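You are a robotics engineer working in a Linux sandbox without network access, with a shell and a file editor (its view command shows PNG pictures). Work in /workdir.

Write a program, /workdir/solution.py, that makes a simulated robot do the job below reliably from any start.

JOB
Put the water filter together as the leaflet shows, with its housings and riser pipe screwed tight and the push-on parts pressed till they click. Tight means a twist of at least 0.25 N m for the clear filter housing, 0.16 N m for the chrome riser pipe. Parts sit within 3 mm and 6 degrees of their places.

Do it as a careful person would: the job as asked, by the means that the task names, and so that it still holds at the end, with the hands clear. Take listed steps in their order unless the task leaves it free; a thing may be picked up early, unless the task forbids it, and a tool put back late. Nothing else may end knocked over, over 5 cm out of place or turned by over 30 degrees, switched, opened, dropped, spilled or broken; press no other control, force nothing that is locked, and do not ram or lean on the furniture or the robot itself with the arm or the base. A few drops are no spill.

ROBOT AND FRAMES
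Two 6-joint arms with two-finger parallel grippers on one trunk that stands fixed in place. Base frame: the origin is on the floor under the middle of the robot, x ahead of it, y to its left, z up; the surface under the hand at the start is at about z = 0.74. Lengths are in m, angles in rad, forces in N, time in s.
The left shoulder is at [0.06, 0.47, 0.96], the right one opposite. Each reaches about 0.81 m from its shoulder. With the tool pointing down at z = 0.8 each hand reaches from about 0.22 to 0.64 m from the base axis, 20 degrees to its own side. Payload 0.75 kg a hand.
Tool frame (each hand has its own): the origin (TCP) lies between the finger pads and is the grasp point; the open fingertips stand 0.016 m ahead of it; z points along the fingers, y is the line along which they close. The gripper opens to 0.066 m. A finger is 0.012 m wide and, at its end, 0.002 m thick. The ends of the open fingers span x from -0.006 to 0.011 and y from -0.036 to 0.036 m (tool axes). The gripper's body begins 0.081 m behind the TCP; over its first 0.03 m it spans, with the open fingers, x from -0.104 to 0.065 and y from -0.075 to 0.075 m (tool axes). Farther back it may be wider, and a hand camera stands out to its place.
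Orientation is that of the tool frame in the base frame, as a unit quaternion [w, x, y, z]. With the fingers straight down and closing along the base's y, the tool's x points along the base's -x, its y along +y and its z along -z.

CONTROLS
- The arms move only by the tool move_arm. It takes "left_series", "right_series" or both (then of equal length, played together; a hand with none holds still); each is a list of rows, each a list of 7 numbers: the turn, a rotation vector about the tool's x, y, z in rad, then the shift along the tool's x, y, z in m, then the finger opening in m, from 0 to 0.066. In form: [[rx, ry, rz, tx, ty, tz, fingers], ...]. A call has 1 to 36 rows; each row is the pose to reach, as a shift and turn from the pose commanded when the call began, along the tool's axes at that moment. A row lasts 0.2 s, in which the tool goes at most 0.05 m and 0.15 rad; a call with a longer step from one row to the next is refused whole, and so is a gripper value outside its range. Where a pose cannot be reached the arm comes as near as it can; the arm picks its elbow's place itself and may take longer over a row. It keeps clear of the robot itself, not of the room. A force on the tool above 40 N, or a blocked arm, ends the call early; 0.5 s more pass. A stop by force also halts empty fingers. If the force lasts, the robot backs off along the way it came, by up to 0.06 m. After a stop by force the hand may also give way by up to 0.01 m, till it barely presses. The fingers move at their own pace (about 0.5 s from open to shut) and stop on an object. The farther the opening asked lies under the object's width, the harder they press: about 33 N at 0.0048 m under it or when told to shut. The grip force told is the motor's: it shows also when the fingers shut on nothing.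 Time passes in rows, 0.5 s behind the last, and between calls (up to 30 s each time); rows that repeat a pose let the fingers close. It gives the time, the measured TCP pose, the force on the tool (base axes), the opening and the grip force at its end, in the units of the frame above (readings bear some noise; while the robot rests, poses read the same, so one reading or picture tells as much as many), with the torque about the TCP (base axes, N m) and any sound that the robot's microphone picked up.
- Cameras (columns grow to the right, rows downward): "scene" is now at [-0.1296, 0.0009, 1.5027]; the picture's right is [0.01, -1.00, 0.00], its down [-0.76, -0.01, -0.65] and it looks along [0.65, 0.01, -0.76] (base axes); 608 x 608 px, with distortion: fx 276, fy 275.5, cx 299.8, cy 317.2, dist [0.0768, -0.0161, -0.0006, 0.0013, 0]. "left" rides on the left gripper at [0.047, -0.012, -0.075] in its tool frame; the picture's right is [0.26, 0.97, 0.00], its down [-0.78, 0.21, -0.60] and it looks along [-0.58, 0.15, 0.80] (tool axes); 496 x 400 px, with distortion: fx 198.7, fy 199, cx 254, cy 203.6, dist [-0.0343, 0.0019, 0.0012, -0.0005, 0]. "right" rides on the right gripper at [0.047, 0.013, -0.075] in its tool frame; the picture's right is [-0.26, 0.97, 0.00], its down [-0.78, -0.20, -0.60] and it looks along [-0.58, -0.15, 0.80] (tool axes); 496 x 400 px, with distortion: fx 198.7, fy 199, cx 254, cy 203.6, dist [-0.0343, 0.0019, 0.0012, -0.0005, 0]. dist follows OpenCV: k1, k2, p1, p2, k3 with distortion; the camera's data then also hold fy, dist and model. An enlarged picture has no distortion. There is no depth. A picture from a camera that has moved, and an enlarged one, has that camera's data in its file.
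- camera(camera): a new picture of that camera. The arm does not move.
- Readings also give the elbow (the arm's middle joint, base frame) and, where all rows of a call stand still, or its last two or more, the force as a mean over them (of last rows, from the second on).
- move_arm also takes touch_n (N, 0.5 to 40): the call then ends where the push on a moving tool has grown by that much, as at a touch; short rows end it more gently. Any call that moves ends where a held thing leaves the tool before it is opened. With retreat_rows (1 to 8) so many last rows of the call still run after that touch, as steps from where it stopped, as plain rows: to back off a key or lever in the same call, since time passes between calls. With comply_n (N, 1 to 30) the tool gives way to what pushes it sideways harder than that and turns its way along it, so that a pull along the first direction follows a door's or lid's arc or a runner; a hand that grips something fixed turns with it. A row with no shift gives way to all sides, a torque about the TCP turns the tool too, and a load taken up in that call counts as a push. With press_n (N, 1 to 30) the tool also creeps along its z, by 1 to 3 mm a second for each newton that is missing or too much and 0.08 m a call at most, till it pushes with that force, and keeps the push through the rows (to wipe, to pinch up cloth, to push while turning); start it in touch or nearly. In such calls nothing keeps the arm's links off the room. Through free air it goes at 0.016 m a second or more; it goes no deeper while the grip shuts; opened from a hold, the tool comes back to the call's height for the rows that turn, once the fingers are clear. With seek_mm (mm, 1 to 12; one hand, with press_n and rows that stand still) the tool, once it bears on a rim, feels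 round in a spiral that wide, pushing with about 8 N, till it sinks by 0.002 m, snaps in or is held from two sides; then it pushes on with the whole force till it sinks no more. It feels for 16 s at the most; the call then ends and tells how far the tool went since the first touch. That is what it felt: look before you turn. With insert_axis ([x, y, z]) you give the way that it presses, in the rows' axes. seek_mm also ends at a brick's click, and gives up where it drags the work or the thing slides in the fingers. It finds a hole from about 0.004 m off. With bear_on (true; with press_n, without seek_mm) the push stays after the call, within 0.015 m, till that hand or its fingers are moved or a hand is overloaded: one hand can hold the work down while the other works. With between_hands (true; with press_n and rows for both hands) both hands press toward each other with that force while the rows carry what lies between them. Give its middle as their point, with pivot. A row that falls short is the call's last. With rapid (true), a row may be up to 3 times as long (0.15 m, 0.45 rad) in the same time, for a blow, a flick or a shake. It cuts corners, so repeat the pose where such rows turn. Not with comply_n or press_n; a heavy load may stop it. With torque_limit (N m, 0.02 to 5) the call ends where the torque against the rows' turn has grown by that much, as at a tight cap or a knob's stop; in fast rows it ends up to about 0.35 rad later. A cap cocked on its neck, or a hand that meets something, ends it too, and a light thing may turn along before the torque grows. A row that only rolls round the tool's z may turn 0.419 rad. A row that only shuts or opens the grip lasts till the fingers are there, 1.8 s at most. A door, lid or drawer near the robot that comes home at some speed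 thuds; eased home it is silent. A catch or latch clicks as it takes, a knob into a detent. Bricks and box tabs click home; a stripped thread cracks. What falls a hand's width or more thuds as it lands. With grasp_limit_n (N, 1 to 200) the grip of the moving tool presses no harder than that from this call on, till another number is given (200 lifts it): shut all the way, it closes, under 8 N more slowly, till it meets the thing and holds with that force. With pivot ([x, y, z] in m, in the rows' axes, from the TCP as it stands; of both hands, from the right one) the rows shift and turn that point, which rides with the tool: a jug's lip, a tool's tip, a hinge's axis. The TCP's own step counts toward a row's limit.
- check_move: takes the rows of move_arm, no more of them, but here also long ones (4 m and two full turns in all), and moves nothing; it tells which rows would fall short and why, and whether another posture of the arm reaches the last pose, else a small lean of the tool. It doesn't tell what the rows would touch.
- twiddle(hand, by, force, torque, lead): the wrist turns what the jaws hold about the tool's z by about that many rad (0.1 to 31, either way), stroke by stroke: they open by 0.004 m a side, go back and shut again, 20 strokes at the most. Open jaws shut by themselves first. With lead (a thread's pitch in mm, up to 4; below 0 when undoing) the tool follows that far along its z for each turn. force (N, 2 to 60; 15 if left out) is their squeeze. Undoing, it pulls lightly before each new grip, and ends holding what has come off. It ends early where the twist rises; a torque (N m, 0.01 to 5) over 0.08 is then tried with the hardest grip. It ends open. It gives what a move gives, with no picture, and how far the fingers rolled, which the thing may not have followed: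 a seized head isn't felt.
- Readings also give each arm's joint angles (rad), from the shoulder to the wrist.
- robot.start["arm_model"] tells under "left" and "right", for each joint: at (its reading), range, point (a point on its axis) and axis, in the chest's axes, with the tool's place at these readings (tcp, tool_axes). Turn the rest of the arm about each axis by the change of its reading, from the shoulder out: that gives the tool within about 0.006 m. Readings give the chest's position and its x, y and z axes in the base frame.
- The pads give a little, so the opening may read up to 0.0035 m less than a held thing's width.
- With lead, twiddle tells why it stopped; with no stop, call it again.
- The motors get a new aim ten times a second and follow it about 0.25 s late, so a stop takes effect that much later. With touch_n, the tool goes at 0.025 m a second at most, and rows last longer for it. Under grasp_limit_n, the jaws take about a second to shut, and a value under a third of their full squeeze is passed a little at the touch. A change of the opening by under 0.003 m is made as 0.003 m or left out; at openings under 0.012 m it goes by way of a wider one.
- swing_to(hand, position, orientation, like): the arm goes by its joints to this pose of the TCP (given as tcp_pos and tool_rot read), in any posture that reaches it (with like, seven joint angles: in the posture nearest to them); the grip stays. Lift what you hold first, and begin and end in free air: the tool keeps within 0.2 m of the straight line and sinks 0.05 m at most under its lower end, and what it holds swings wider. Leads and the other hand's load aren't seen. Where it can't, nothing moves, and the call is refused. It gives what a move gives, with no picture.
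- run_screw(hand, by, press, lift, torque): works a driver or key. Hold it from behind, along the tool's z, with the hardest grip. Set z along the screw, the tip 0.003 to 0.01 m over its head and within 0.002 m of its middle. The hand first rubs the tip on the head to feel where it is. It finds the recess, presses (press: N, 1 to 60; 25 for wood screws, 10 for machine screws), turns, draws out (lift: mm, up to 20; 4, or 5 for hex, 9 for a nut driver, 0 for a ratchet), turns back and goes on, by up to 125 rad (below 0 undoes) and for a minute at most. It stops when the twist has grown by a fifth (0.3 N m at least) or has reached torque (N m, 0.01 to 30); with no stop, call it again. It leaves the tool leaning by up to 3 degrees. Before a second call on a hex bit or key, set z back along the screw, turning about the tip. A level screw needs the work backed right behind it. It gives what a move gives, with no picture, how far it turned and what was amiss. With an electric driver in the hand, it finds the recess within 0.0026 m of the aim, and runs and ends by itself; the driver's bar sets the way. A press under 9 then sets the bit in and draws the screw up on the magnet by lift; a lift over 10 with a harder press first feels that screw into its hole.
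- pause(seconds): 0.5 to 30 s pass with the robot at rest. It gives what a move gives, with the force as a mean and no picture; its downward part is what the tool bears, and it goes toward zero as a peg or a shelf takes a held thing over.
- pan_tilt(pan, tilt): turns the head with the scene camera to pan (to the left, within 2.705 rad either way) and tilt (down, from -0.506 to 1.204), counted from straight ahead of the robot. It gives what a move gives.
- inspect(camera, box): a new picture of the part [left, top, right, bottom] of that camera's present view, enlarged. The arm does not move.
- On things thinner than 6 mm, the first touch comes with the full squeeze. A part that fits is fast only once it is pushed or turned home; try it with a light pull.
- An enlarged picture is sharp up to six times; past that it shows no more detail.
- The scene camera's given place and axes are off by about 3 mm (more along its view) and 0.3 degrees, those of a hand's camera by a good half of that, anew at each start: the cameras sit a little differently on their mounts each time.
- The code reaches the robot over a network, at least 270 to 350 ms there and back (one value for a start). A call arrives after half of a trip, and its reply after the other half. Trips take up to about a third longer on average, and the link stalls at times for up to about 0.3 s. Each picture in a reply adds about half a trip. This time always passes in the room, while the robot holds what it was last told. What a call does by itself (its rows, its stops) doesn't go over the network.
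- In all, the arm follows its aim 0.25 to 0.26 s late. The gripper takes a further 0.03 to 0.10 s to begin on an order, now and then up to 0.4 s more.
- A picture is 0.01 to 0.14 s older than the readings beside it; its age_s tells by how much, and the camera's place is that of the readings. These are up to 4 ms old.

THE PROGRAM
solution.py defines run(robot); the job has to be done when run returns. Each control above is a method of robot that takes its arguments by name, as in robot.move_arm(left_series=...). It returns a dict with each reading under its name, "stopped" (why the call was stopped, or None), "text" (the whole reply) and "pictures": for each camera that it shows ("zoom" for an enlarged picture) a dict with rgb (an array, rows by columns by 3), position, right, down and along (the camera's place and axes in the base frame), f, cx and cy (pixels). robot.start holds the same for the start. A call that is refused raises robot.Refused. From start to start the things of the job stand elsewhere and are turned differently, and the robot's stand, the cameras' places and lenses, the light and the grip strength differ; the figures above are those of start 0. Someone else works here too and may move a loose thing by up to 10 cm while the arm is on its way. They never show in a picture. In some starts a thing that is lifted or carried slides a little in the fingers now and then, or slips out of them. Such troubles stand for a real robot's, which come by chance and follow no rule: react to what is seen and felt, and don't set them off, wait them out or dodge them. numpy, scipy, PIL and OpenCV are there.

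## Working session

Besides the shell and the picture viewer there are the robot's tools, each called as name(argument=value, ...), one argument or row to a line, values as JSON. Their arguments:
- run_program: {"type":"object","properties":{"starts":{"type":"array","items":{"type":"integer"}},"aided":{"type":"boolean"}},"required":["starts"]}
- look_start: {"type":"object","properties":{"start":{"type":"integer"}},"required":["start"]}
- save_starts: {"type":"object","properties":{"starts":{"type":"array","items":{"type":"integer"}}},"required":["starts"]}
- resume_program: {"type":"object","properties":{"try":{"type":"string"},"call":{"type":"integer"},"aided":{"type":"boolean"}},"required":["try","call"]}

Start 0 reads:
time_s: 0.0
left_tcp_pos: [0.3524, 0.2243, 1.0261]
left_tool_rot: [-0.005, 0.001, 1.0, 0.005]
left_ft_force: [0.1, -0.2, -0.2]
left_moment: [0.0, 0.0, 0.01]
left_opening: 0.066
left_grip_force: 0.0
left_joint angles: [0.698, 0.089, 0.0, 1.573, 0.0, 1.494, 0.696]
left_elbow: [0.126, 0.4149, 1.2531]
right_tcp_pos: [0.27, -0.1021, 1.0788]
right_tool_rot: [-0.003, -0.002, 1.0, -0.006]
right_ft_force: [0.1, 0.5, 0.1]
right_moment: [0.02, -0.04, 0.0]
right_opening: 0.066
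right_grip_force: 0.0
right_joint angles: [1.052, 0.241, 0.0, 1.19, 0.0, 1.724, 1.047]
right_elbow: [0.1239, -0.3571, 1.2371]
chest position: [-0.0, -0.0, 0.96]
chest axes: [[1.0, 0.0, 0.0], [0.0, 1.0, 0.0], [0.0, 0.0, 1.0]]
head pan, tilt: [0.012, 0.866]
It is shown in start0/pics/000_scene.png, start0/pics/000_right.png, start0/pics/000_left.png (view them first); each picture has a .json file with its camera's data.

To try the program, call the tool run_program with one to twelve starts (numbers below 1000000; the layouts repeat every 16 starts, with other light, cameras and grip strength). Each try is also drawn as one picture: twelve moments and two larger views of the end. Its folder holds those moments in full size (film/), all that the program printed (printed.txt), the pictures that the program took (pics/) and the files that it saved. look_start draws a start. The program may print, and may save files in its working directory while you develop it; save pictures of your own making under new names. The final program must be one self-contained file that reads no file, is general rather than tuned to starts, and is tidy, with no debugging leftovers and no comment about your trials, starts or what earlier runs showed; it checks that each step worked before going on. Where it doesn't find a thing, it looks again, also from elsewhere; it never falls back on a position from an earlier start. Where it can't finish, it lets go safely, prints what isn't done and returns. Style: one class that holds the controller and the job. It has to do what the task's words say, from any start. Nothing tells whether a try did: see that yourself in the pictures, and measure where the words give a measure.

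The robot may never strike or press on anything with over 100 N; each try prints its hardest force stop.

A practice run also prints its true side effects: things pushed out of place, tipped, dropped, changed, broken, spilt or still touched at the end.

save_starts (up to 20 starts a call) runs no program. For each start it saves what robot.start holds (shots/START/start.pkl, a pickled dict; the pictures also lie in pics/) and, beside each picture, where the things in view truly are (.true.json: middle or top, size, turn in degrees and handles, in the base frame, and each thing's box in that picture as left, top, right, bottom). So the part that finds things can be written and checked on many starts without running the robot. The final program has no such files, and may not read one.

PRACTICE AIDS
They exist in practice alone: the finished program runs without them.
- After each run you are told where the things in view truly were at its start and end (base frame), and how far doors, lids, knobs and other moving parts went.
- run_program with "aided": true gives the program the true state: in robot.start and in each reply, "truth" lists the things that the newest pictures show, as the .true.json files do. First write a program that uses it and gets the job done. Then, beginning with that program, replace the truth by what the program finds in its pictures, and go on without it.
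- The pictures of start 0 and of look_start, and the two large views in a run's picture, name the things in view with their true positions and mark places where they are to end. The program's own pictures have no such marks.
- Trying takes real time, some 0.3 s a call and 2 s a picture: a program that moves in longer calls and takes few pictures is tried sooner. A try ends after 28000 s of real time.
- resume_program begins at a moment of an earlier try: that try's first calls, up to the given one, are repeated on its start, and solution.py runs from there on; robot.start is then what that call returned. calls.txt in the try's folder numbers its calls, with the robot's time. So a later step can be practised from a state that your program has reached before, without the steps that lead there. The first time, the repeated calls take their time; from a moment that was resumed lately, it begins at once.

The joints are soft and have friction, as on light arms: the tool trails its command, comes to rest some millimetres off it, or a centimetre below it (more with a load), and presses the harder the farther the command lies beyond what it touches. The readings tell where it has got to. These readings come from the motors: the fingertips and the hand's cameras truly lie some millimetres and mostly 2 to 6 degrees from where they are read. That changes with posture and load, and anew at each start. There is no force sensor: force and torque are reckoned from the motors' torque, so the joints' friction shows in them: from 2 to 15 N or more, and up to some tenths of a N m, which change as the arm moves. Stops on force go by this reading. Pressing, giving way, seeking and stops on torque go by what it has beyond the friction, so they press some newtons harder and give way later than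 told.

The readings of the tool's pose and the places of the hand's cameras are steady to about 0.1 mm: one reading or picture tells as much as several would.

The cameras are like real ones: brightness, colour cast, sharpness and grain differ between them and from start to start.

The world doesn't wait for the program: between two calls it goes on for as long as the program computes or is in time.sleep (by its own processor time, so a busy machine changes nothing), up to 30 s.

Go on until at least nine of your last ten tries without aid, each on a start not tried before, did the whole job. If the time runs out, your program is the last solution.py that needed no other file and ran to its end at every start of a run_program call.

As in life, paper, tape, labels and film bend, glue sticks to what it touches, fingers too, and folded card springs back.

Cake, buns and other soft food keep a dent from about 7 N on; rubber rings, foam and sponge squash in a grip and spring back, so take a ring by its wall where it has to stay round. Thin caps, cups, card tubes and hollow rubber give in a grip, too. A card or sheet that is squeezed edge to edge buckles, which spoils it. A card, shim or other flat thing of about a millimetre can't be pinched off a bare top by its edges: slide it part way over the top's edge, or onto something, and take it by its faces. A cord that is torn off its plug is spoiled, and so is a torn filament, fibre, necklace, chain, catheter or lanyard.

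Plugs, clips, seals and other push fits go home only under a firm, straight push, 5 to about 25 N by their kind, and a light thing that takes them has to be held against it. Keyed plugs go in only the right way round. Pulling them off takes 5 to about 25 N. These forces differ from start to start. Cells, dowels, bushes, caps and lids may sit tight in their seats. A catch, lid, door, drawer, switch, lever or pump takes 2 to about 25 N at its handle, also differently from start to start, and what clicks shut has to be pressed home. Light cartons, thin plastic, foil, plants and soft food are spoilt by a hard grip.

```bash
cd /workdir; ls -laR . | head -50; nproc; free -g; python3 -c "import numpy, scipy, cv2, PIL; print(numpy.__version__, scipy.__version__, cv2.__version__, PIL.__version__)"; python3 --version
```

```text
.:
total 16
drwxr-xr-x  4 agent agent 4096 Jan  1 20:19 .
drwxr-xr-x 22 root  root  4096 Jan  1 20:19 ..
drwxr-xr-x  2 agent agent 4096 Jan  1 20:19 pics
drwxr-xr-x  3 agent agent 4096 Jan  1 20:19 start0

./pics:
total 8
drwxr-xr-x 2 agent agent 4096 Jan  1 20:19 .
drwxr-xr-x 4 agent agent 4096 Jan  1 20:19 ..

./start0:
total 12
drwxr-xr-x 3 agent agent 4096 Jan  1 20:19 .
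drwxr-xr-x 4 agent agent 4096 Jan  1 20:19 ..
drwxr-xr-x 2 agent agent 4096 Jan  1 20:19 pics

./start0/pics:
total 1024
drwxr-xr-x 2 agent agent   4096 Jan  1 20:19 .
drwxr-xr-x 3 agent agent   4096 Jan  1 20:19 ..
-rw-r--r-- 1 agent agent    276 Jan  1  1970 000_left.json
-rw-r--r-- 1 agent agent 324259 Jan  1  1970 000_left.png
-rw-r--r-- 1 agent agent    279 Jan  1  1970 000_right.json
-rw-r--r-- 1 agent agent 284438 Jan  1  1970 000_right.png
-rw-r--r-- 1 agent agent    277 Jan  1  1970 000_scene.json
-rw-r--r-- 1 agent agent 411616 Jan  1  1970 000_scene.png
2
               total        used        free      shared  buff/cache   available
Mem:               3           0           3           0           0           3
Swap:              0           0           0
2.3.5 1.16.1 4.12.0 12.3.0
Python 3.13.15
```

View /workdir/start0/pics/000_scene.png

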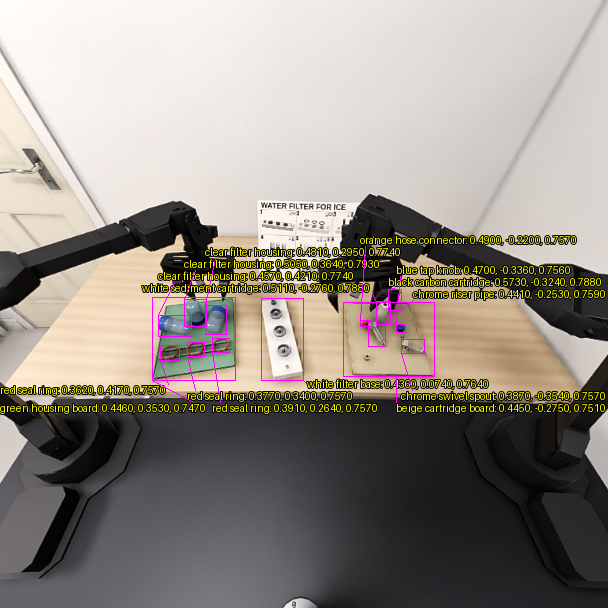

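View /workdir/start0/pics/000_right.png

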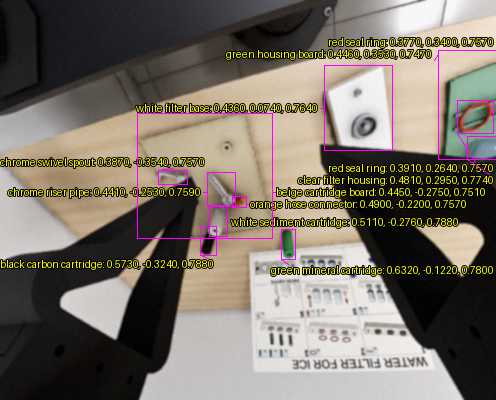

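View /workdir/start0/pics/000_left.png

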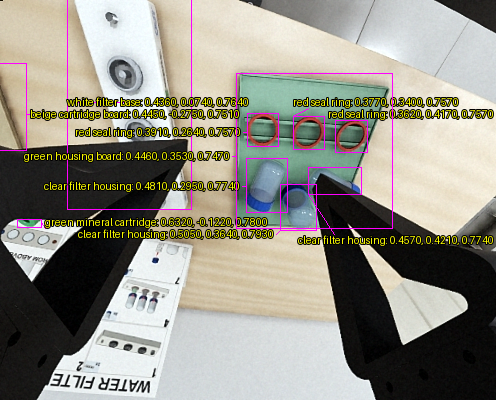

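save_starts(
  starts=[0,1,2,3,4,5,6,7,8,9,10,11,12,13,14,15],
)

```text
shots/0: start.pkl, pics/000_scene.true.json, pics/000_right.true.json, pics/000_left.true.json
shots/1: start.pkl, pics/000_scene.true.json, pics/000_right.true.json, pics/000_left.true.json
shots/2: start.pkl, pics/000_scene.true.json, pics/000_right.true.json, pics/000_left.true.json
shots/3: start.pkl, pics/000_scene.true.json, pics/000_right.true.json, pics/000_left.true.json
shots/4: start.pkl, pics/000_scene.true.json, pics/000_right.true.json, pics/000_left.true.json
shots/5: start.pkl, pics/000_scene.true.json, pics/000_right.true.json, pics/000_left.true.json
shots/6: start.pkl, pics/000_scene.true.json, pics/000_right.true.json, pics/000_left.true.json
shots/7: start.pkl, pics/000_scene.true.json, pics/000_right.true.json, pics/000_left.true.json
shots/8: start.pkl, pics/000_scene.true.json, pics/000_right.true.json, pics/000_left.true.json
shots/9: start.pkl, pics/000_scene.true.json, pics/000_right.true.json, pics/000_left.true.json
shots/10: start.pkl, pics/000_scene.true.json, pics/000_right.true.json, pics/000_left.true.json
shots/11: start.pkl, pics/000_scene.true.json, pics/000_right.true.json, pics/000_left.true.json
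shots/12: start.pkl, pics/000_scene.true.json, pics/000_right.true.json, pics/000_left.true.json
shots/13: start.pkl, pics/000_scene.true.json, pics/000_right.true.json, pics/000_left.true.json
shots/14: start.pkl, pics/000_scene.true.json, pics/000_right.true.json, pics/000_left.true.json
shots/15: start.pkl, pics/000_scene.true.json, pics/000_right.true.json, pics/000_left.true.json
```

```bash
cd /workdir; cat start0/pics/*.json; ls -R shots | head -40
```

```text
{"position": [0.3057, 0.212, 1.1026], "right": [-0.2533, 0.9673, 0.0121], "down": [0.7827, 0.1976, 0.5902], "along": [0.5686, 0.1589, -0.8072], "f": 198.7, "cx": 254.0, "cy": 203.6, "fy": 199.0, "dist": [-0.0343, 0.0019, 0.0012, -0.0005, 0], "model": "radial", "age_s": 0.095}{"position": [0.2235, -0.0878, 1.1546], "right": [0.2522, 0.9675, -0.015], "down": [0.7808, -0.1943, 0.5939], "along": [0.5717, -0.1616, -0.8044], "f": 198.7, "cx": 254.0, "cy": 203.6, "fy": 199.0, "dist": [-0.0343, 0.0019, 0.0012, -0.0005, 0], "model": "radial", "age_s": 0.099}{"position": [-0.1296, 0.0009, 1.5027], "right": [0.0119, -0.9999, 0.0], "down": [-0.7614, -0.009, -0.6482], "along": [0.6481, 0.0077, -0.7615], "f": 276.0, "cx": 299.8, "cy": 317.2, "fy": 275.5, "dist": [0.0768, -0.0161, -0.0006, 0.0013, 0], "model": "radial", "age_s": 0.109}shots:
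0
1
10
11
12
13
14
15
2
3
4
5
6
7
8
9

shots/0:
pics
start.pkl

shots/0/pics:
000_left.json
000_left.png
000_left.true.json
000_right.json
000_right.png
000_right.true.json
000_scene.json
000_scene.png
000_scene.true.json

shots/1:
pics
start.pkl

shots/1/pics:
000_left.json
000_left.png
```

```bash
cd /workdir; cat shots/0/pics/000_scene.true.json; echo; python3 -c "
import pickle
d=pickle.load(open('shots/0/start.pkl','rb'))
for k,v in d.items():
    if k=='pictures':
        for c,p in v.items(): print(c,{a:(b if a!='rgb' else b.shape) for a,b in p.items()})
    else: print(k,':',v)
"
```

```text
{"time_s": 0.0, "things": [{"name": "white filter base", "centre": [0.436, 0.074, 0.764], "size": [0.316, 0.09, 0.048], "yaw": -168.0, "tilt": 0, "foot_top_z": [0.74, 0.788], "box": [261, 298, 303, 380]}, {"name": "red seal ring", "centre": [0.362, 0.417, 0.757], "size": [0.053, 0.053, 0.004], "yaw": 101.0, "tilt": 0, "foot_top_z": [0.755, 0.759], "box": [160, 345, 179, 360]}, {"name": "white sediment cartridge", "centre": [0.511, -0.276, 0.788], "size": [0.03, 0.03, 0.08], "yaw": 48.0, "tilt": 0, "foot_top_z": [0.748, 0.828], "box": [376, 301, 390, 324]}, {"name": "red seal ring", "centre": [0.377, 0.34, 0.757], "size": [0.053, 0.053, 0.004], "yaw": 101.0, "tilt": 0, "foot_top_z": [0.755, 0.759], "box": [187, 342, 204, 356]}, {"name": "black carbon cartridge", "centre": [0.573, -0.324, 0.788], "size": [0.03, 0.03, 0.08], "yaw": 89.0, "tilt": 0, "foot_top_z": [0.748, 0.828], "box": [388, 289, 401, 310]}, {"name": "red seal ring", "centre": [0.391, 0.264, 0.757], "size": [0.053, 0.053, 0.004], "yaw": 101.0, "tilt": 0, "foot_top_z": [0.755, 0.759], "box": [212, 338, 229, 352]}, {"name": "green mineral cartridge", "centre": [0.632, -0.122, 0.78], "size": [0.03, 0.03, 0.08], "yaw":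 44.0, "tilt": 0, "foot_top_z": [0.74, 0.82]}, {"name": "clear filter housing", "centre": [0.457, 0.421, 0.774], "size": [0.054, 0.054, 0.091], "yaw": -16.0, "tilt": 91, "foot_top_z": [0.736, 0.813], "box": [158, 315, 191, 336]}, {"name": "clear filter housing", "centre": [0.505, 0.364, 0.793], "size": [0.054, 0.054, 0.091], "yaw": 101.0, "tilt": 0, "foot_top_z": [0.748, 0.839], "box": [184, 299, 206, 326]}, {"name": "clear filter housing", "centre": [0.481, 0.295, 0.774], "size": [0.054, 0.054, 0.091], "yaw": 90.0, "tilt": 91, "foot_top_z": [0.74, 0.809], "box": [205, 305, 226, 334]}, {"name": "chrome riser pipe", "centre": [0.441, -0.253, 0.759], "size": [0.028, 0.028, 0.088], "yaw": -98.0, "tilt": 96, "foot_top_z": [0.738, 0.78], "box": [368, 321, 385, 346]}, {"name": "chrome swivel spout", "centre": [0.387, -0.354, 0.757], "size": [0.024, 0.072, 0.037], "yaw": -108.0, "tilt": 90, "foot_top_z": [0.741, 0.773], "box": [401, 339, 424, 353]}, {"name": "blue tap knob", "centre": [0.47, -0.336, 0.756], "size": [0.026, 0.026, 0.016], "yaw": 129.0, "tilt": 0, "foot_top_z": [0.748, 0.764], "box": [396, 324, 405, 332]}, {"name": "orange hose connector", "centre": [0.49, -0.22, 0.757], "size": [0.018, 0.018, 0.043], "yaw": 30.0, "tilt": 90, "foot_top_z": [0.746, 0.767], "box": [360, 320, 371, 326]}, {"name": "green housing board", "centre": [0.446, 0.353, 0.747], "size": [0.24, 0.3, 0.015], "yaw": -79.0, "tilt": 0, "foot_top_z": [0.74, 0.755], "box": [152, 297, 235, 380]}, {"name": "beige cartridge board", "centre": [0.445, -0.275, 0.751], "size": [0.24, 0.3, 0.022], "yaw": -90.0, "tilt": 0, "foot_top_z": [0.74, 0.762], "box": [343, 302, 434, 376]}]}
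stopped : None
text : time_s: 0.0
left_tcp_pos: [0.3524, 0.2243, 1.0261]
left_tool_rot: [-0.005, 0.001, 1.0, 0.005]
left_ft_force: [0.1, -0.2, -0.2]
left_moment: [0.0, 0.0, 0.01]
left_opening: 0.066
left_grip_force: 0.0
left_joint angles: [0.698, 0.089, 0.0, 1.573, 0.0, 1.494, 0.696]
left_elbow: [0.126, 0.4149, 1.2531]
right_tcp_pos: [0.27, -0.1021, 1.0788]
right_tool_rot: [-0.003, -0.002, 1.0, -0.006]
right_ft_force: [0.1, 0.5, 0.1]
right_moment: [0.02, -0.04, 0.0]
right_opening: 0.066
right_grip_force: 0.0
right_joint angles: [1.052, 0.241, 0.0, 1.19, 0.0, 1.724, 1.047]
right_elbow: [0.1239, -0.3571, 1.2371]
chest position: [-0.0, -0.0, 0.96]
chest axes: [[1.0, 0.0, 0.0], [0.0, 1.0, 0.0], [0.0, 0.0, 1.0]]
head pan, tilt: [0.012, 0.866]
time_s : 0.0
left_tcp_pos : [0.3524, 0.2243, 1.0261]
left_tool_rot : [-0.005, 0.001, 1.0, 0.005]
left_ft_force : [0.1, -0.2, -0.2]
left_moment : [0.0, 0.0, 0.01]
left_opening : 0.066
left_grip_force : 0.0
left_joint angles : [0.698, 0.089, 0.0, 1.573, 0.0, 1.494, 0.696]
left_elbow : [0.126, 0.4149, 1.2531]
right_tcp_pos : [0.27, -0.1021, 1.0788]
right_tool_rot : [-0.003, -0.002, 1.0, -0.006]
right_ft_force : [0.1, 0.5, 0.1]
right_moment : [0.02, -0.04, 0.0]
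right_opening : 0.066
right_grip_force : 0.0
right_joint angles : [1.052, 0.241, 0.0, 1.19, 0.0, 1.724, 1.047]
right_elbow : [0.1239, -0.3571, 1.2371]
chest position : [-0.0, -0.0, 0.96]
chest axes : [[1.0, 0.0, 0.0], [0.0, 1.0, 0.0], [0.0, 0.0, 1.0]]
head pan, tilt : [0.012, 0.866]
scene {'position': array([-1.2960e-01,  9.0000e-04,  1.5027e+00]), 'right': array([ 0.0119, -0.9999,  0.    ]), 'down': array([-0.7614, -0.009 , -0.6482]), 'along': array([ 0.6481,  0.0077, -0.7615]), 'f': 276.0, 'cx': 299.8, 'cy': 317.2, 'fy': 275.5, 'dist': array([ 0.0768, -0.0161, -0.0006,  0.0013,  0.    ]), 'model': 'radial', 'age_s': 0.109, 'rgb': (608, 608, 3)}
right {'position': array([ 0.2235, -0.0878,  1.1546]), 'right': array([ 0.2522,  0.9675, -0.015 ]), 'down': array([ 0.7808, -0.1943,  0.5939]), 'along': array([ 0.5717, -0.1616, -0.8044]), 'f': 198.7, 'cx': 254.0, 'cy': 203.6, 'fy': 199.0, 'dist': array([-0.0343,  0.0019,  0.0012, -0.0005,  0.    ]), 'model': 'radial', 'age_s': 0.099, 'rgb': (400, 496, 3)}
left {'position': array([0.3057, 0.212 , 1.1026]), 'right': array([-0.2533,  0.9673,  0.0121]), 'down': array([0.7827, 0.1976, 0.5902]), 'along': array([ 0.5686,  0.1589, -0.8072]), 'f': 198.7, 'cx': 254.0, 'cy': 203.6, 'fy': 199.0, 'dist': array([-0.0343,  0.0019,  0.0012, -0.0005,  0.    ]), 'model': 'radial', 'age_s': 0.095, 'rgb': (400, 496, 3)}
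arm_model : {'left': {'at': [0.699, 0.08988, 0.0, 1.57254, -0.00087, 1.49453, 0.69586], 'range': [[-3.05433, 3.05433], [-1.81514, 1.22173], [0.0, 0.0], [0.03491, 3.10669], [-3.05433, 3.05433], [-1.8326, 2.19911], [-3.05433, 3.05433]], 'point': [[0.06, 0.47, -0.048], [0.06, 0.47, 0.0], [0.06, 0.47, 0.0], [0.126, 0.4145, 0.2934], [0.2785, 0.2864, 0.2751], [0.3547, 0.2223, 0.266], [0.3535, 0.2234, 0.1613]], 'axis': [[0.0, 0.0, -1.0], [0.6434, 0.7655, 0.0], [0.0, 0.0, 0.0], [0.6434, 0.7655, 0.0], [-0.7623, 0.6407, 0.0915], [0.6435, 0.7655, 0.0008], [0.0112, -0.0105, 0.9999]], 'slides': [False, False, False, False, False, False, False], 'tcp': [0.3525, 0.2244, 0.0663], 'tool_axes': [[-0.9999, 0.0022, 0.0105], [0.0023, 0.9999, 0.0105], [-0.0105, 0.0105, -0.9999]]}, 'right': {'at': [1.05243, 0.24138, 0.0, 1.19084, 0.00035, 1.72456, 1.04755], 'range': [[-3.05433, 3.05433], [-1.81514, 1.22173], [0.0, 0.0], [0.03491, 3.10669], [-3.05433, 3.05433], [-1.8326, 2.19911], [-3.05433, 3.05433]], 'point': [[0.06, -0.47, -0.0481], [0.06, -0.47, 0.0], [0.06, -0.47, 0.0], [0.1242, -0.3575, 0.2771], [0.2223, -0.1854, 0.3047], [0.2714, -0.0994, 0.3185], [0.2706, -0.1007, 0.2138]], 'axis': [[0.0, 0.0, 1.0], [-0.8686, 0.4955, 0.0], [0.0, 0.0, 0.0], [-0.8686, 0.4955, 0.0], [0.4907, 0.8603, 0.1381], [-0.8686, 0.4954, 0.0004], [-0.0079, -0.0131, -0.9999]], 'slides': [False, False, False, False, False, False, False], 'tcp': [0.2699, -0.102, 0.1188], 'tool_axes': [[-1.0, -0.0041, 0.0071], [-0.0042, 0.9999, -0.013], [-0.0071, -0.0131, -0.9999]]}}
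```

View /workdir/shots/0/pics/000_scene.png

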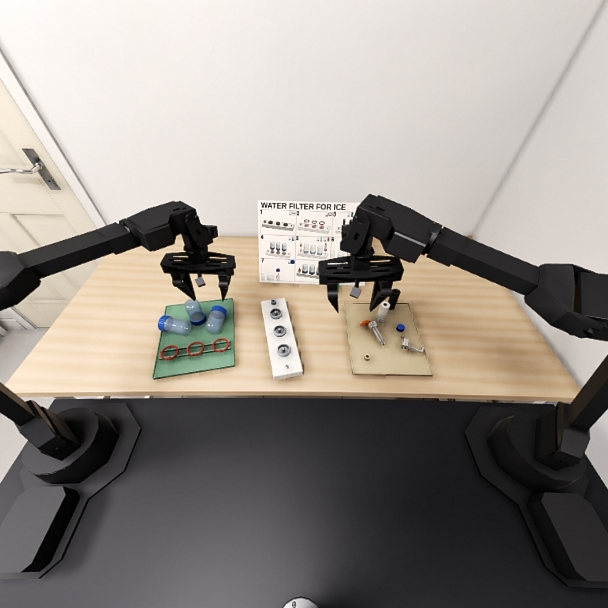

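```bash
cd /workdir; mkdir -p tmp; python3 -c "
from PIL import Image
W=Image.new('RGB',(4*480,4*270))
for i in range(16):
    im=Image.open(f'shots/{i}/pics/000_scene.png').crop((100,185,500,410)).resize((480,270),Image.LANCZOS)
    W.paste(im,((i%4)*480,(i//4)*270))
W.save('tmp/all.png')
"
python3 -c "
import json
for i in range(16):
    seen={}
    print('--',i)
    for c in ['scene','left','right']:
        for t in json.load(open(f'shots/{i}/pics/000_{c}.true.json'))['things']:
            seen[(t['name'],tuple(t['centre']))]=t
    if i<4:
      for t in seen.values(): print(t['name'],t['centre'],t['yaw'],t['tilt'],{k:v for k,v in t.items() if k not in ('name','centre','yaw','tilt','size','box','foot_top_z')})
    else: print(len(seen))
"
```

```text
-- 0
white filter base [0.436, 0.074, 0.764] -168.0 0 {}
red seal ring [0.362, 0.417, 0.757] 101.0 0 {}
white sediment cartridge [0.511, -0.276, 0.788] 48.0 0 {}
red seal ring [0.377, 0.34, 0.757] 101.0 0 {}
black carbon cartridge [0.573, -0.324, 0.788] 89.0 0 {}
red seal ring [0.391, 0.264, 0.757] 101.0 0 {}
green mineral cartridge [0.632, -0.122, 0.78] 44.0 0 {}
clear filter housing [0.457, 0.421, 0.774] -16.0 91 {}
clear filter housing [0.505, 0.364, 0.793] 101.0 0 {}
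clear filter housing [0.481, 0.295, 0.774] 90.0 91 {}
chrome riser pipe [0.441, -0.253, 0.759] -98.0 96 {}
chrome swivel spout [0.387, -0.354, 0.757] -108.0 90 {}
blue tap knob [0.47, -0.336, 0.756] 129.0 0 {}
orange hose connector [0.49, -0.22, 0.757] 30.0 90 {}
green housing board [0.446, 0.353, 0.747] -79.0 0 {}
beige cartridge board [0.445, -0.275, 0.751] -90.0 0 {}
-- 1
white filter base [0.467, -0.016, 0.764] -135.0 0 {}
red seal ring [0.321, 0.396, 0.757] 83.0 0 {}
white sediment cartridge [0.503, -0.252, 0.788] 8.0 0 {}
red seal ring [0.312, 0.318, 0.757] 83.0 0 {}
black carbon cartridge [0.521, -0.413, 0.788] 126.0 0 {}
red seal ring [0.303, 0.241, 0.757] 83.0 0 {}
green mineral cartridge [0.568, -0.279, 0.78] 73.0 0 {}
clear filter housing [0.45, 0.381, 0.793] 83.0 0 {}
clear filter housing [0.441, 0.303, 0.793] 83.0 0 {}
clear filter housing [0.432, 0.226, 0.793] 83.0 0 {}
chrome riser pipe [0.281, -0.374, 0.759] 74.0 96 {}
chrome swivel spout [0.316, -0.474, 0.749] 27.0 90 {}
blue tap knob [0.442, -0.231, 0.756] -51.0 0 {}
orange hose connector [0.426, -0.477, 0.749] 134.0 90 {}
green housing board [0.382, 0.31, 0.747] -97.0 0 {}
beige cartridge board [0.399, -0.324, 0.751] -91.0 0 {}
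-- 2
white filter base [0.521, -0.017, 0.764] -5.0 0 {}
red seal ring [0.426, 0.35, 0.757] 85.0 0 {}
white sediment cartridge [0.563, -0.3, 0.788] -119.0 0 {}
red seal ring [0.419, 0.273, 0.757] 85.0 0 {}
black carbon cartridge [0.611, -0.398, 0.788] 16.0 0 {}
red seal ring [0.412, 0.195, 0.757] 85.0 0 {}
green mineral cartridge [0.672, -0.162, 0.78] 89.0 0 {}
clear filter housing [0.555, 0.338, 0.793] 85.0 0 {}
clear filter housing [0.548, 0.261, 0.793] 85.0 0 {}
clear filter housing [0.501, 0.203, 0.774] 35.0 91 {}
chrome riser pipe [0.516, -0.36, 0.759] -17.0 96 {}
chrome swivel spout [0.334, -0.276, 0.754] 158.0 90 {}
blue tap knob [0.434, -0.231, 0.756] 99.0 0 {}
orange hose connector [0.374, -0.242, 0.757] -100.0 90 {}
beige cartridge board [0.495, -0.325, 0.751] -90.0 0 {}
green housing board [0.488, 0.266, 0.747] -95.0 0 {}
-- 3
white filter base [0.57, -0.076, 0.764] 25.0 0 {}
red seal ring [0.496, 0.364, 0.757] 78.0 0 {}
white sediment cartridge [0.674, -0.413, 0.788] -72.0 0 {}
red seal ring [0.479, 0.288, 0.757] 78.0 0 {}
black carbon cartridge [0.811, -0.379, 0.78] -66.0 0 {}
red seal ring [0.463, 0.211, 0.757] 78.0 0 {}
green mineral cartridge [0.665, -0.344, 0.788] 172.0 0 {}
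clear filter housing [0.608, 0.352, 0.776] -76.0 89 {}
clear filter housing [0.606, 0.26, 0.793] 78.0 0 {}
clear filter housing [0.565, 0.195, 0.774] 15.0 91 {}
chrome riser pipe [0.51, -0.252, 0.759] 135.0 96 {}
chrome swivel spout [0.431, -0.435, 0.758] -137.0 90 {}
blue tap knob [0.48, -0.32, 0.756] 158.0 0 {}
orange hose connector [0.605, -0.361, 0.757] 47.0 90 {}
green housing board [0.548, 0.273, 0.747] -102.0 0 {}
beige cartridge board [0.555, -0.332, 0.751] -90.0 0 {}
-- 4
16
-- 5
15
-- 6
16
-- 7
16
-- 8
16
-- 9
16
-- 10
16
-- 11
16
-- 12
16
-- 13
16
-- 14
16
-- 15
16
```

View /workdir/tmp/all.png

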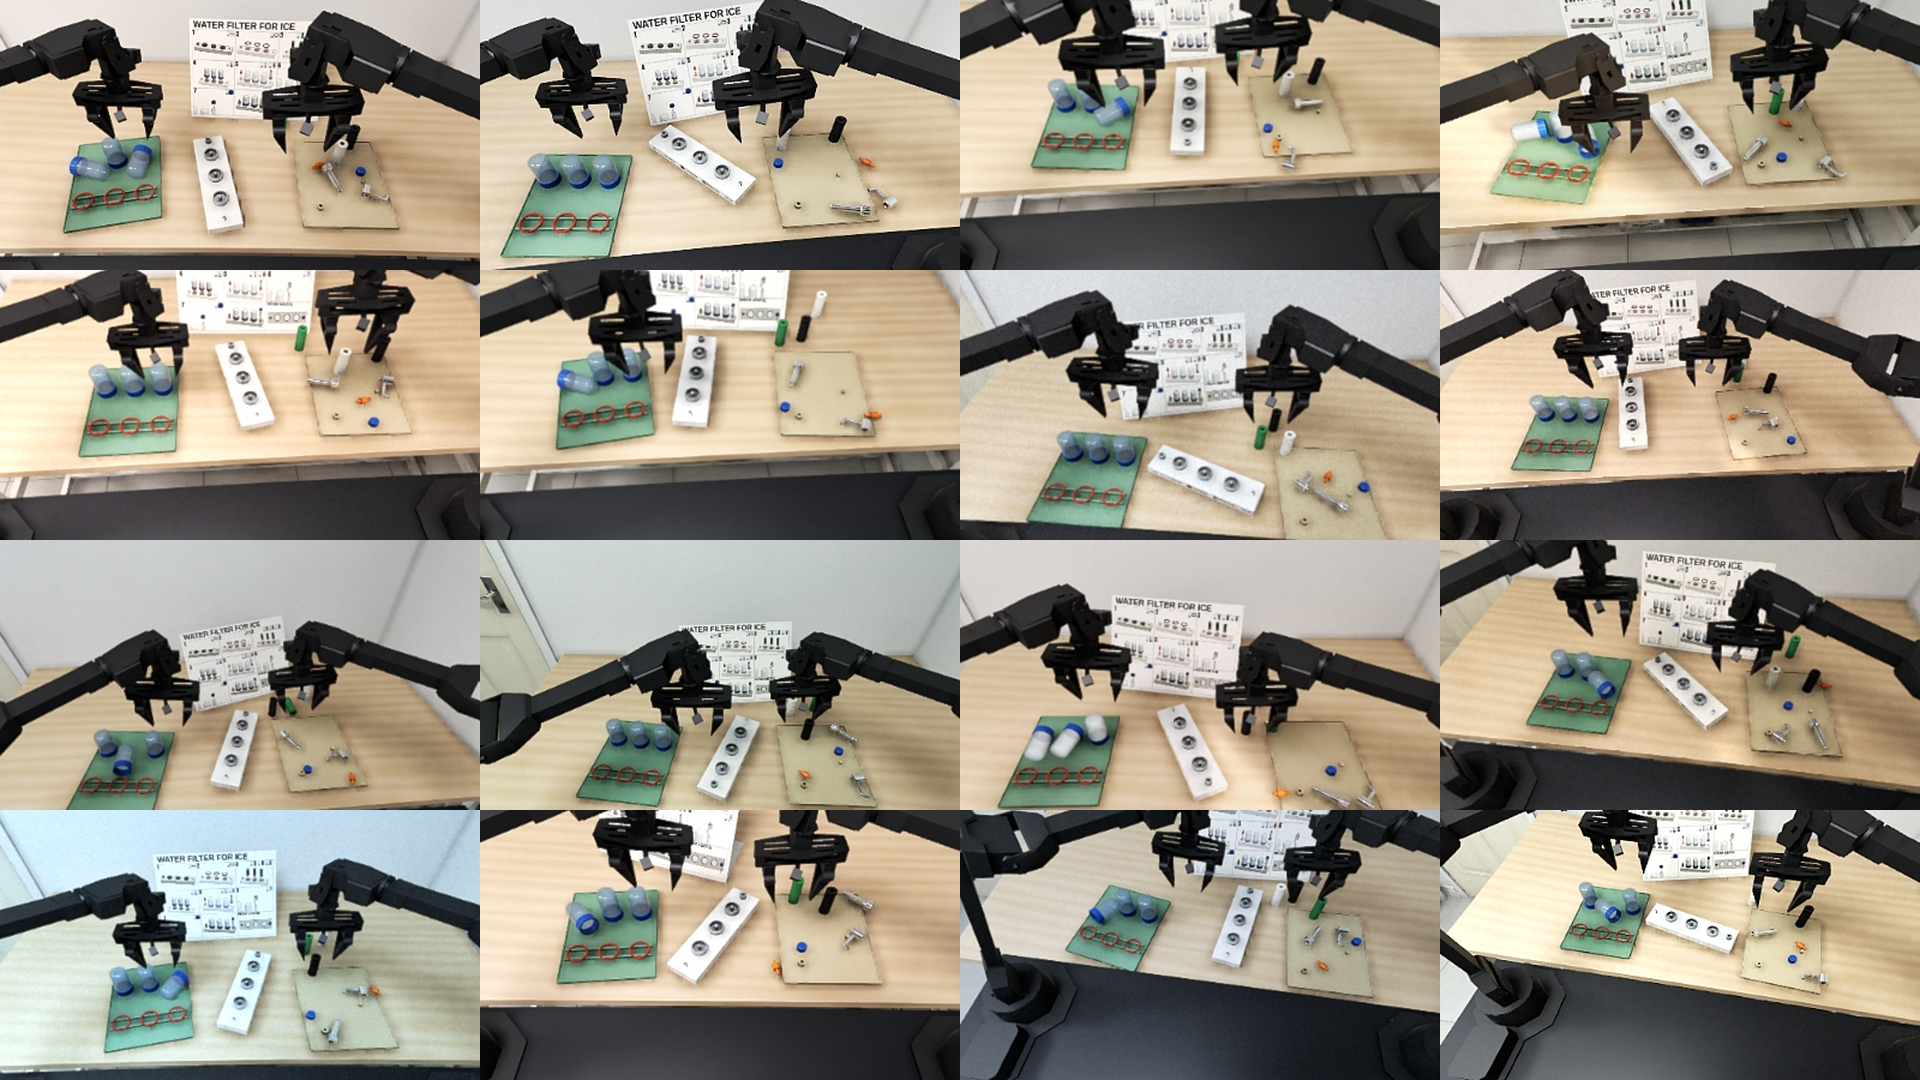

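```bash
cd /workdir; cat > solution.py <<'EOF'
import numpy as np
from PIL import Image
def run(robot):
    s=robot.start
    r=robot.swing_to(hand='left',position=[0.25,0.55,1.1],orientation=[0,0,1,0]); print(r['text'])
    r=robot.swing_to(hand='right',position=[0.25,-0.55,1.1],orientation=[0,0,1,0]); print(r['text'])
    r=robot.camera(camera='scene'); print(r['text'])
    for i,b in enumerate([[250,190,370,310],[255,195,315,255],[305,195,365,255],[255,235,315,295],[305,235,365,295],[250,290,350,390],[145,290,245,390],[335,280,445,390]]):
        r=robot.inspect(camera='scene',box=b); print(r['text'])
        p=r['pictures']['zoom']; print({k:(v if k!='rgb' else v.shape) for k,v in p.items()})
    print(r.keys()); print(r.get('truth'))
EOF
```

```text
(no output)
```

run_program(
  starts=[0],
  aided=true,
)

```text
start 0: the program ran to its end; ended at 9 s after 11 calls; force stops 0; side effects: none; picture: runs/002_start0/film.png
truly, at the start (base frame, m): white filter base middle [0.436, 0.074, 0.764], turned -168.0 degrees; red seal ring middle [0.362, 0.417, 0.757], turned 101.0 degrees; white sediment cartridge middle [0.511, -0.276, 0.788], turned 48.0 degrees; red seal ring middle [0.377, 0.34, 0.757], turned 101.0 degrees; black carbon cartridge middle [0.573, -0.324, 0.788], turned 89.0 degrees; red seal ring middle [0.391, 0.264, 0.757], turned 101.0 degrees; green mineral cartridge middle [0.632, -0.122, 0.78], turned 44.0 degrees; clear filter housing middle [0.457, 0.421, 0.774], turned -16.0 degrees; clear filter housing middle [0.505, 0.364, 0.793], turned 101.0 degrees; clear filter housing middle [0.481, 0.295, 0.774], turned 90.0 degrees; chrome riser pipe middle [0.441, -0.253, 0.759], turned -98.0 degrees; chrome swivel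 spout middle [0.387, -0.354, 0.757], turned -108.0 degrees; blue tap knob middle [0.47, -0.336, 0.756], turned 129.0 degrees; orange hose connector middle [0.49, -0.22, 0.757], turned 30.0 degrees; green housing board middle [0.446, 0.353, 0.747], turned -79.0 degrees; beige cartridge board middle [0.445, -0.275, 0.751], turned -90.0 degrees
truly, at the end (base frame, m): white filter base middle [0.436, 0.074, 0.764], turned -168.0 degrees; red seal ring middle [0.362, 0.417, 0.757], turned 101.0 degrees; white sediment cartridge middle [0.511, -0.276, 0.788], turned 48.0 degrees; red seal ring middle [0.377, 0.34, 0.757], turned 101.0 degrees; black carbon cartridge middle [0.573, -0.324, 0.788], turned 89.0 degrees; red seal ring middle [0.391, 0.264, 0.757], turned 101.0 degrees; green mineral cartridge middle [0.632, -0.122, 0.78], turned 44.0 degrees; clear filter housing middle [0.457, 0.421, 0.774], turned -16.0 degrees; clear filter housing middle [0.505, 0.364, 0.793], turned 101.0 degrees; clear filter housing middle [0.481, 0.295, 0.774], turned 90.0 degrees; chrome riser pipe middle [0.441, -0.253, 0.759], turned -98.0 degrees; chrome swivel spout middle [0.387, -0.354, 0.757], turned -108.0 degrees; blue tap knob middle [0.47, -0.336, 0.756], turned 129.0 degrees; orange hose connector middle [0.49, -0.22, 0.757], turned 30.0 degrees; green housing board middle [0.446, 0.353, 0.747], turned -79.0 degrees
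 -0.009 , -0.6482]), 'along': array([ 0.6481,  0.0077, -0.7615]), 'f': 1530.6, 'cx': -187.1, 'cy': 205.9, 'age_s': 0.112, 'rgb': (608, 608, 3)}
dict_keys(['stopped', 'text', '5.55 times; it has an f, cx and cy of its own', 'truth', 'pictures'])
[{'name': 'white filter base', 'centre': [0.436, 0.074, 0.764], 'size': [0.316, 0.09, 0.048], 'yaw': -168.0, 'tilt': 0, 'foot_top_z': [0.74, 0.788]}, {'name': 'red seal ring', 'centre': [0.362, 0.417, 0.757], 'size': [0.053, 0.053, 0.004], 'yaw': 101.0, 'tilt': 0, 'foot_top_z': [0.755, 0.759]}, {'name': 'white sediment cartridge', 'centre': [0.511, -0.276, 0.788], 'size': [0.03, 0.03, 0.08], 'yaw': 48.0, 'tilt': 0, 'foot_top_z': [0.748, 0.828]}, {'name': 'red seal ring', 'centre': [0.377, 0.34, 0.757], 'size': [0.053, 0.053, 0.004], 'yaw': 101.0, 'tilt': 0, 'foot_top_z': [0.755, 0.759]}, {'name': 'black carbon cartridge', 'centre': [0.573, -0.324, 0.788], 'size': [0.03, 0.03, 0.08], 'yaw': 89.0, 'tilt': 0, 'foot_top_z': [0.748, 0.828]}, {'name': 'red seal ring', 'centre': [0.391, 0.264, 0.757], 'size': [0.053, 0.053, 0.004], 'yaw': 101.0, 'tilt': 0, 'foot_top_z': [0.755, 0.759]}, {'name': 'green mineral cartridge', 'centre': [0.632, -0.122, 0.78], 'size': [0.03, 0.03, 0.08], 'yaw': 44.0, 'tilt': 0, 'foot_top_z': [0.74, 0.82]}, {'name': 'clear filter housing', 'centre': [0.457, 0.421, 0.774], 'size': [0.054, 0.054, 0.091], 'yaw': -16.0, 'tilt': 91, 'foot_top_z': [0.736, 0.813]}, {'name': 'clear filter housing', 'centre': [0.505, 0.364, 0.793], 'size': [0.054, 0.054, 0.091], 'yaw': 101.0, 'tilt': 0, 'foot_top_z': [0.748, 0.839]}, {'name': 'clear filter housing', 'centre': [0.481, 0.295, 0.774], 'size': [0.054, 0.054, 0.091], 'yaw': 90.0, 'tilt': 91, 'foot_top_z': [0.74, 0.809]}, {'name': 'chrome riser pipe', 'centre': [0.441, -0.253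, 0.759], 'size': [0.028, 0.028, 0.088], 'yaw': -98.0, 'tilt': 96, 'foot_top_z': [0.738, 0.78]}, {'name': 'chrome swivel spout', 'centre': [0.387, -0.354, 0.757], 'size': [0.024, 0.072, 0.037], 'yaw': -108.0, 'tilt': 90, 'foot_top_z': [0.741, 0.773]}, {'name': 'blue tap knob', 'centre': [0.47, -0.336, 0.756], 'size': [0.026, 0.026, 0.016], 'yaw': 129.0, 'tilt': 0, 'foot_top_z': [0.748, 0.764]}, {'name': 'orange hose connector', 'centre': [0.49, -0.22, 0.757], 'size': [0.018, 0.018, 0.043], 'yaw': 30.0, 'tilt': 90, 'foot_top_z': [0.746, 0.767]}, {'name': 'green housing board', 'centre': [0.446, 0.353, 0.747], 'size': [0.24, 0.3, 0.015], 'yaw': -79.0, 'tilt': 0, 'foot_top_z': [0.74, 0.755]}]
```

```bash
cd /workdir; ls -R runs | head -60; cat runs/002_start0/printed.txt | head -70; cat runs/002_start0/calls.txt
```

```text
runs:
002_start0

runs/002_start0:
calls.txt
film
film.png
pics
printed.txt
solution.py

runs/002_start0/film:
00_0s.png
01_0s.png
02_0s.png
03_5s.png
04_5s.png
05_5s.png
06_5s.png
07_5s.png
08_5s.png
09_9s.png
10_9s.png
11_9s.png

runs/002_start0/pics:
000_left.json
000_left.png
000_right.json
000_right.png
000_scene.json
000_scene.png
003_scene.json
003_scene.png
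004_zoom.json
004_zoom.png
005_zoom.json
005_zoom.png
006_zoom.json
006_zoom.png
007_zoom.json
007_zoom.png
008_zoom.json
008_zoom.png
009_zoom.json
009_zoom.png
010_zoom.json
010_zoom.png
011_zoom.json
011_zoom.png
time_s: 2.1
left_tcp_pos: [0.2519, 0.5504, 1.0971]
left_tool_rot: [-0.004, 0.0, 1.0, -0.001]
left_ft_force: [5.6, 2.6, 3.2]
left_moment: [0.15, -0.21, 0.03]
left_opening: 0.066
left_grip_force: 0.1
left_joint angles: [-0.398, -0.485, 0.0, 1.909, 0.0, 1.724, -0.4]
left_elbow: [-0.0199, 0.436, 1.2529]
right_tcp_pos: [0.27, -0.1021, 1.0787]
right_tool_rot: [-0.003, -0.002, 1.0, -0.006]
right_ft_force: [-0.4, -0.3, 1.0]
right_moment: [-0.06, 0.0, -0.03]
right_opening: 0.066
right_grip_force: 0.0
right_joint angles: [1.052, 0.241, 0.0, 1.19, 0.0, 1.724, 1.047]
right_elbow: [0.1239, -0.3571, 1.2371]
chest position: [-0.0, -0.0, 0.96]
chest axes: [[1.0, 0.0, 0.0], [0.0, 1.0, 0.0], [0.0, 0.0, 1.0]]
head pan, tilt: [0.012, 0.866]
time_s: 4.7
left_tcp_pos: [0.2515, 0.5501, 1.0967]
left_tool_rot: [-0.004, 0.0, 1.0, -0.002]
left_ft_force: [6.0, 2.3, 3.3]
left_moment: [0.11, -0.15, 0.01]
left_opening: 0.066
left_grip_force: 0.1
left_joint angles: [-0.398, -0.485, 0.0, 1.911, 0.0, 1.724, -0.4]
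left_elbow: [-0.0212, 0.4357, 1.2531]
right_tcp_pos: [0.2512, -0.5496, 1.0977]
right_tool_rot: [-0.008, -0.001, 1.0, 0.003]
right_ft_force: [4.5, -2.0, 3.7]
right_moment: [0.1, 0.16, -0.02]
right_opening: 0.066
right_grip_force: 0.0
right_joint angles: [-0.394, -0.482, 0.0, 1.906, 0.0, 1.737, -0.396]
right_elbow: [-0.0189, -0.4369, 1.2539]
chest position: [-0.0, -0.0, 0.96]
chest axes: [[1.0, 0.0, 0.0], [0.0, 1.0, 0.0], [0.0, 0.0, 1.0]]
head pan, tilt: [0.012, 0.866]
taken
5.09 times; it has an f, cx and cy of its own
{'position': array([-1.2960e-01,  9.0000e-04,  1.5027e+00]), 'right': array([ 0.0119, -0.9999,  0.    ]), 'down': array([-0.7614, -0.009 , -0.6482]), 'along': array([ 0.6481,  0.0077, -0.7615]), 'f': 1403.9, 'cx': 252.8, 'cy': 641.0, 'age_s': 0.091, 'rgb': (608, 608, 3)}
10.19 times; it has an f, cx and cy of its own
{'position': array([-1.2960e-01,  9.0000e-04,  1.5027e+00]), 'right': array([ 0.0119, -0.9999,  0.    ]), 'down': array([-0.7614, -0.009 , -0.6482]), 'along': array([ 0.6481,  0.0077, -0.7615]), 'f': 2811.5, 'cx': 454.3, 'cy': 1233.9, 'age_s': 0.104, 'rgb': (608, 608, 3)}
10.21 times; it has an f, cx and cy of its own
{'position': array([-1.2960e-01,  9.0000e-04,  1.5027e+00]), 'right': array([ 0.0119, -0.9999,  0.    ]), 'down': array([-0.7614, -0.009 , -0.6482]), 'along': array([ 0.6481,  0.0077, -0.7615]), 'f': 2819.0, 'cx': -51.5, 'cy': 1235.2, 'age_s': 0.085, 'rgb': (608, 608, 3)}
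10.16 times; it has an f, cx and cy of its own
{'position': array([-1.2960e-01,  9.0000e-04,  1.5027e+00]), 'right': array([ 0.0119, -0.9999,  0.    ]), 'down': array([-0.7614, -0.009 , -0.6482]), 'along': array([ 0.6481,  0.0077, -0.7615]), 'f': 2804.2, 'cx': 453.9, 'cy': 831.7, 'age_s': 0.098, 'rgb': (608, 608, 3)}
10.19 times; it has an f, cx and cy of its own
{'position': array([-1.2960e-01,  9.0000e-04,  1.5027e+00]), 'right': array([ 0.0119, -0.9999,  0.    ]), 'down': array([-0.7614, -0.009 , -0.6482]), 'along': array([ 0.6481,  0.0077, -0.7615]), 'f': 2811.5, 'cx': -52.1, 'cy': 833.1, 'age_s': 0.098, 'rgb': (608, 608, 3)}
6.09 times; it has an f, cx and cy of its own
{'position': array([-1.2960e-01,  9.0000e-04,  1.5027e+00]), 'right': array([ 0.0119, -0.9999,  0.    ]), 'down': array([-0.7614, -0.009 , -0.6482]), 'along': array([ 0.6481,  0.0077, -0.7615]), 'f': 1681.2, 'cx': 302.9, 'cy': 165.9, 'age_s': 0.108, 'rgb': (608, 608, 3)}
6.11 times; it has an f, cx and cy of its own
{'position': array([-1.2960e-01,  9.0000e-04,  1.5027e+00]), 'right': array([ 0.0119, -0.9999,  0.    ]), 'down': array([-0.7614, -0.009 , -0.6482]), 'along': array([ 0.6481,  0.0077, -0.7615]), 'f': 1685.1, 'cx': 933.3, 'cy': 165.8, 'age_s': 0.089, 'rgb': (608, 608, 3)}
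5.55 times; it has an f, cx and cy of its own
{'position': array([-1.2960e-01,  9.0000e-04,  1.5027e+00]), 'right': array([ 0.0119, -0.9999,  0.    ]), 'down': array([-0.7614, -0.009 , -0.6482]), 'along': array([ 0.6481,  0.0077, -0.7615]), 'f': 1530.6, 'cx': -187.1, 'cy': 205.9, 'age_s': 0.112, 'rgb': (608, 608, 3)}
dict_keys(['stopped', 'text', '5.55 times; it has an f, cx and cy of its own', 'truth', 'pictures'])
[{'name': 'white filter base', 'centre': [0.436, 0.074, 0.764], 'size': [0.316, 0.09, 0.048], 'yaw': -168.0, 'tilt': 0, 'foot_top_z': [0.74, 0.788]}, {'name': 'red seal ring', 'centre': [0.362, 0.417, 0.757], 'size': [0.053, 0.053, 0.004], 'yaw': 101.0, 'tilt': 0, 'foot_top_z': [0.755, 0.759]}, {'name': 'white sediment cartridge', 'centre': [0.511, -0.276, 0.788], 'size': [0.03, 0.03, 0.08], 'yaw': 48.0, 'tilt': 0, 'foot_top_z': [0.748, 0.828]}, {'name': 'red seal ring', 'centre': [0.377, 0.34, 0.757], 'size': [0.053, 0.053, 0.004], 'yaw': 101.0, 'tilt': 0, 'foot_top_z': [0.755, 0.759]}, {'name': 'black carbon cartridge', 'centre': [0.573, -0.324, 0.788], 'size': [0.03, 0.03, 0.08], 'yaw': 89.0, 'tilt': 0, 'foot_top_z': [0.748, 0.828]}, {'name': 'red seal ring', 'centre': [0.391, 0.264, 0.757], 'size': [0.053, 0.053, 0.004], 'yaw': 101.0, 'tilt': 0, 'foot_top_z': [0.755, 0.759]}, {'name': 'green mineral cartridge', 'centre': [0.632, -0.122, 0.78], 'size': [0.03, 0.03, 0.08], 'yaw': 44.0, 'tilt': 0, 'foot_top_z': [0.74, 0.82]}, {'name': 'clear filter housing', 'centre': [0.457, 0.421, 0.774], 'size': [0.054, 0.054, 0.091], 'yaw': -16.0, 'tilt': 91, 'foot_top_z': [0.736, 0.813]}, {'name': 'clear filter housing', 'centre': [0.505, 0.364, 0.793], 'size': [0.054, 0.054, 0.091], 'yaw': 101.0, 'tilt': 0, 'foot_top_z': [0.748, 0.839]}, {'name': 'clear filter housing',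 'centre': [0.481, 0.295, 0.774], 'size': [0.054, 0.054, 0.091], 'yaw': 90.0, 'tilt': 91, 'foot_top_z': [0.74, 0.809]}, {'name': 'chrome riser pipe', 'centre': [0.441, -0.253, 0.759], 'size': [0.028, 0.028, 0.088], 'yaw': -98.0, 'tilt': 96, 'foot_top_z': [0.738, 0.78]}, {'name': 'chrome swivel spout', 'centre': [0.387, -0.354, 0.757], 'size': [0.024, 0.072, 0.037], 'yaw': -108.0, 'tilt': 90, 'foot_top_z': [0.741, 0.773]}, {'name': 'blue tap knob', 'centre': [0.47, -0.336, 0.756], 'size': [0.026, 0.026, 0.016], 'yaw': 129.0, 'tilt': 0, 'foot_top_z': [0.748, 0.764]}, {'name': 'orange hose connector', 'centre': [0.49, -0.22, 0.757], 'size': [0.018, 0.018, 0.043], 'yaw': 30.0, 'tilt': 90, 'foot_top_z': [0.746, 0.767]}, {'name': 'green housing board', 'centre': [0.446, 0.353, 0.747], 'size': [0.24, 0.3, 0.015], 'yaw': -79.0, 'tilt': 0, 'foot_top_z': [0.74, 0.755]}]
1 2.1 s swing_to
2 4.7 s swing_to
3 5.1 s camera
4 5.6 s inspect
5 6.1 s inspect
6 6.5 s inspect
7 7.0 s inspect
8 7.5 s inspect
9 8.0 s inspect
10 8.5 s inspect
11 9.0 s inspect
```

View /workdir/runs/002_start0/pics/004_zoom.png

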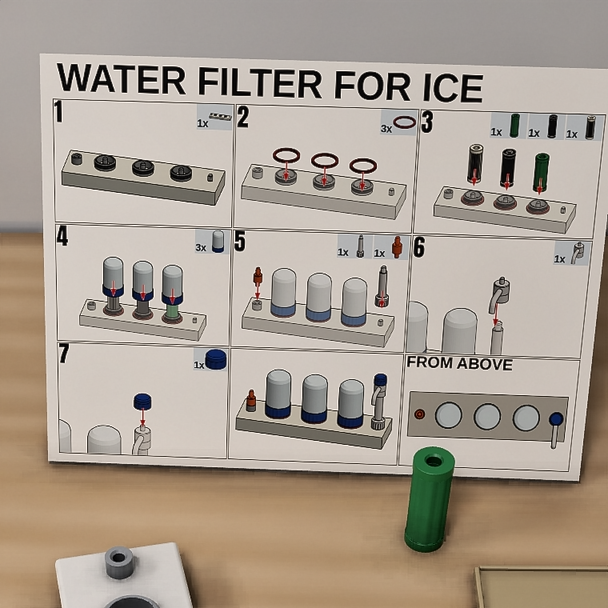

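```bash
cd /workdir; python3 -c "
from PIL import Image
W=Image.new('RGB',(1216,1216))
for i in range(4):
    W.paste(Image.open(f'runs/002_start0/pics/00{5+i}_zoom.png'),((i%2)*608,(i//2)*608))
W.save('tmp/a.png')
W=Image.new('RGB',(1824,608))
for i in range(3):
    W.paste(Image.open(f'runs/002_start0/pics/{9+i:03d}_zoom.png'),(i*608,0))
W.save('tmp/b.png')
"
```

```text
(no output)
```

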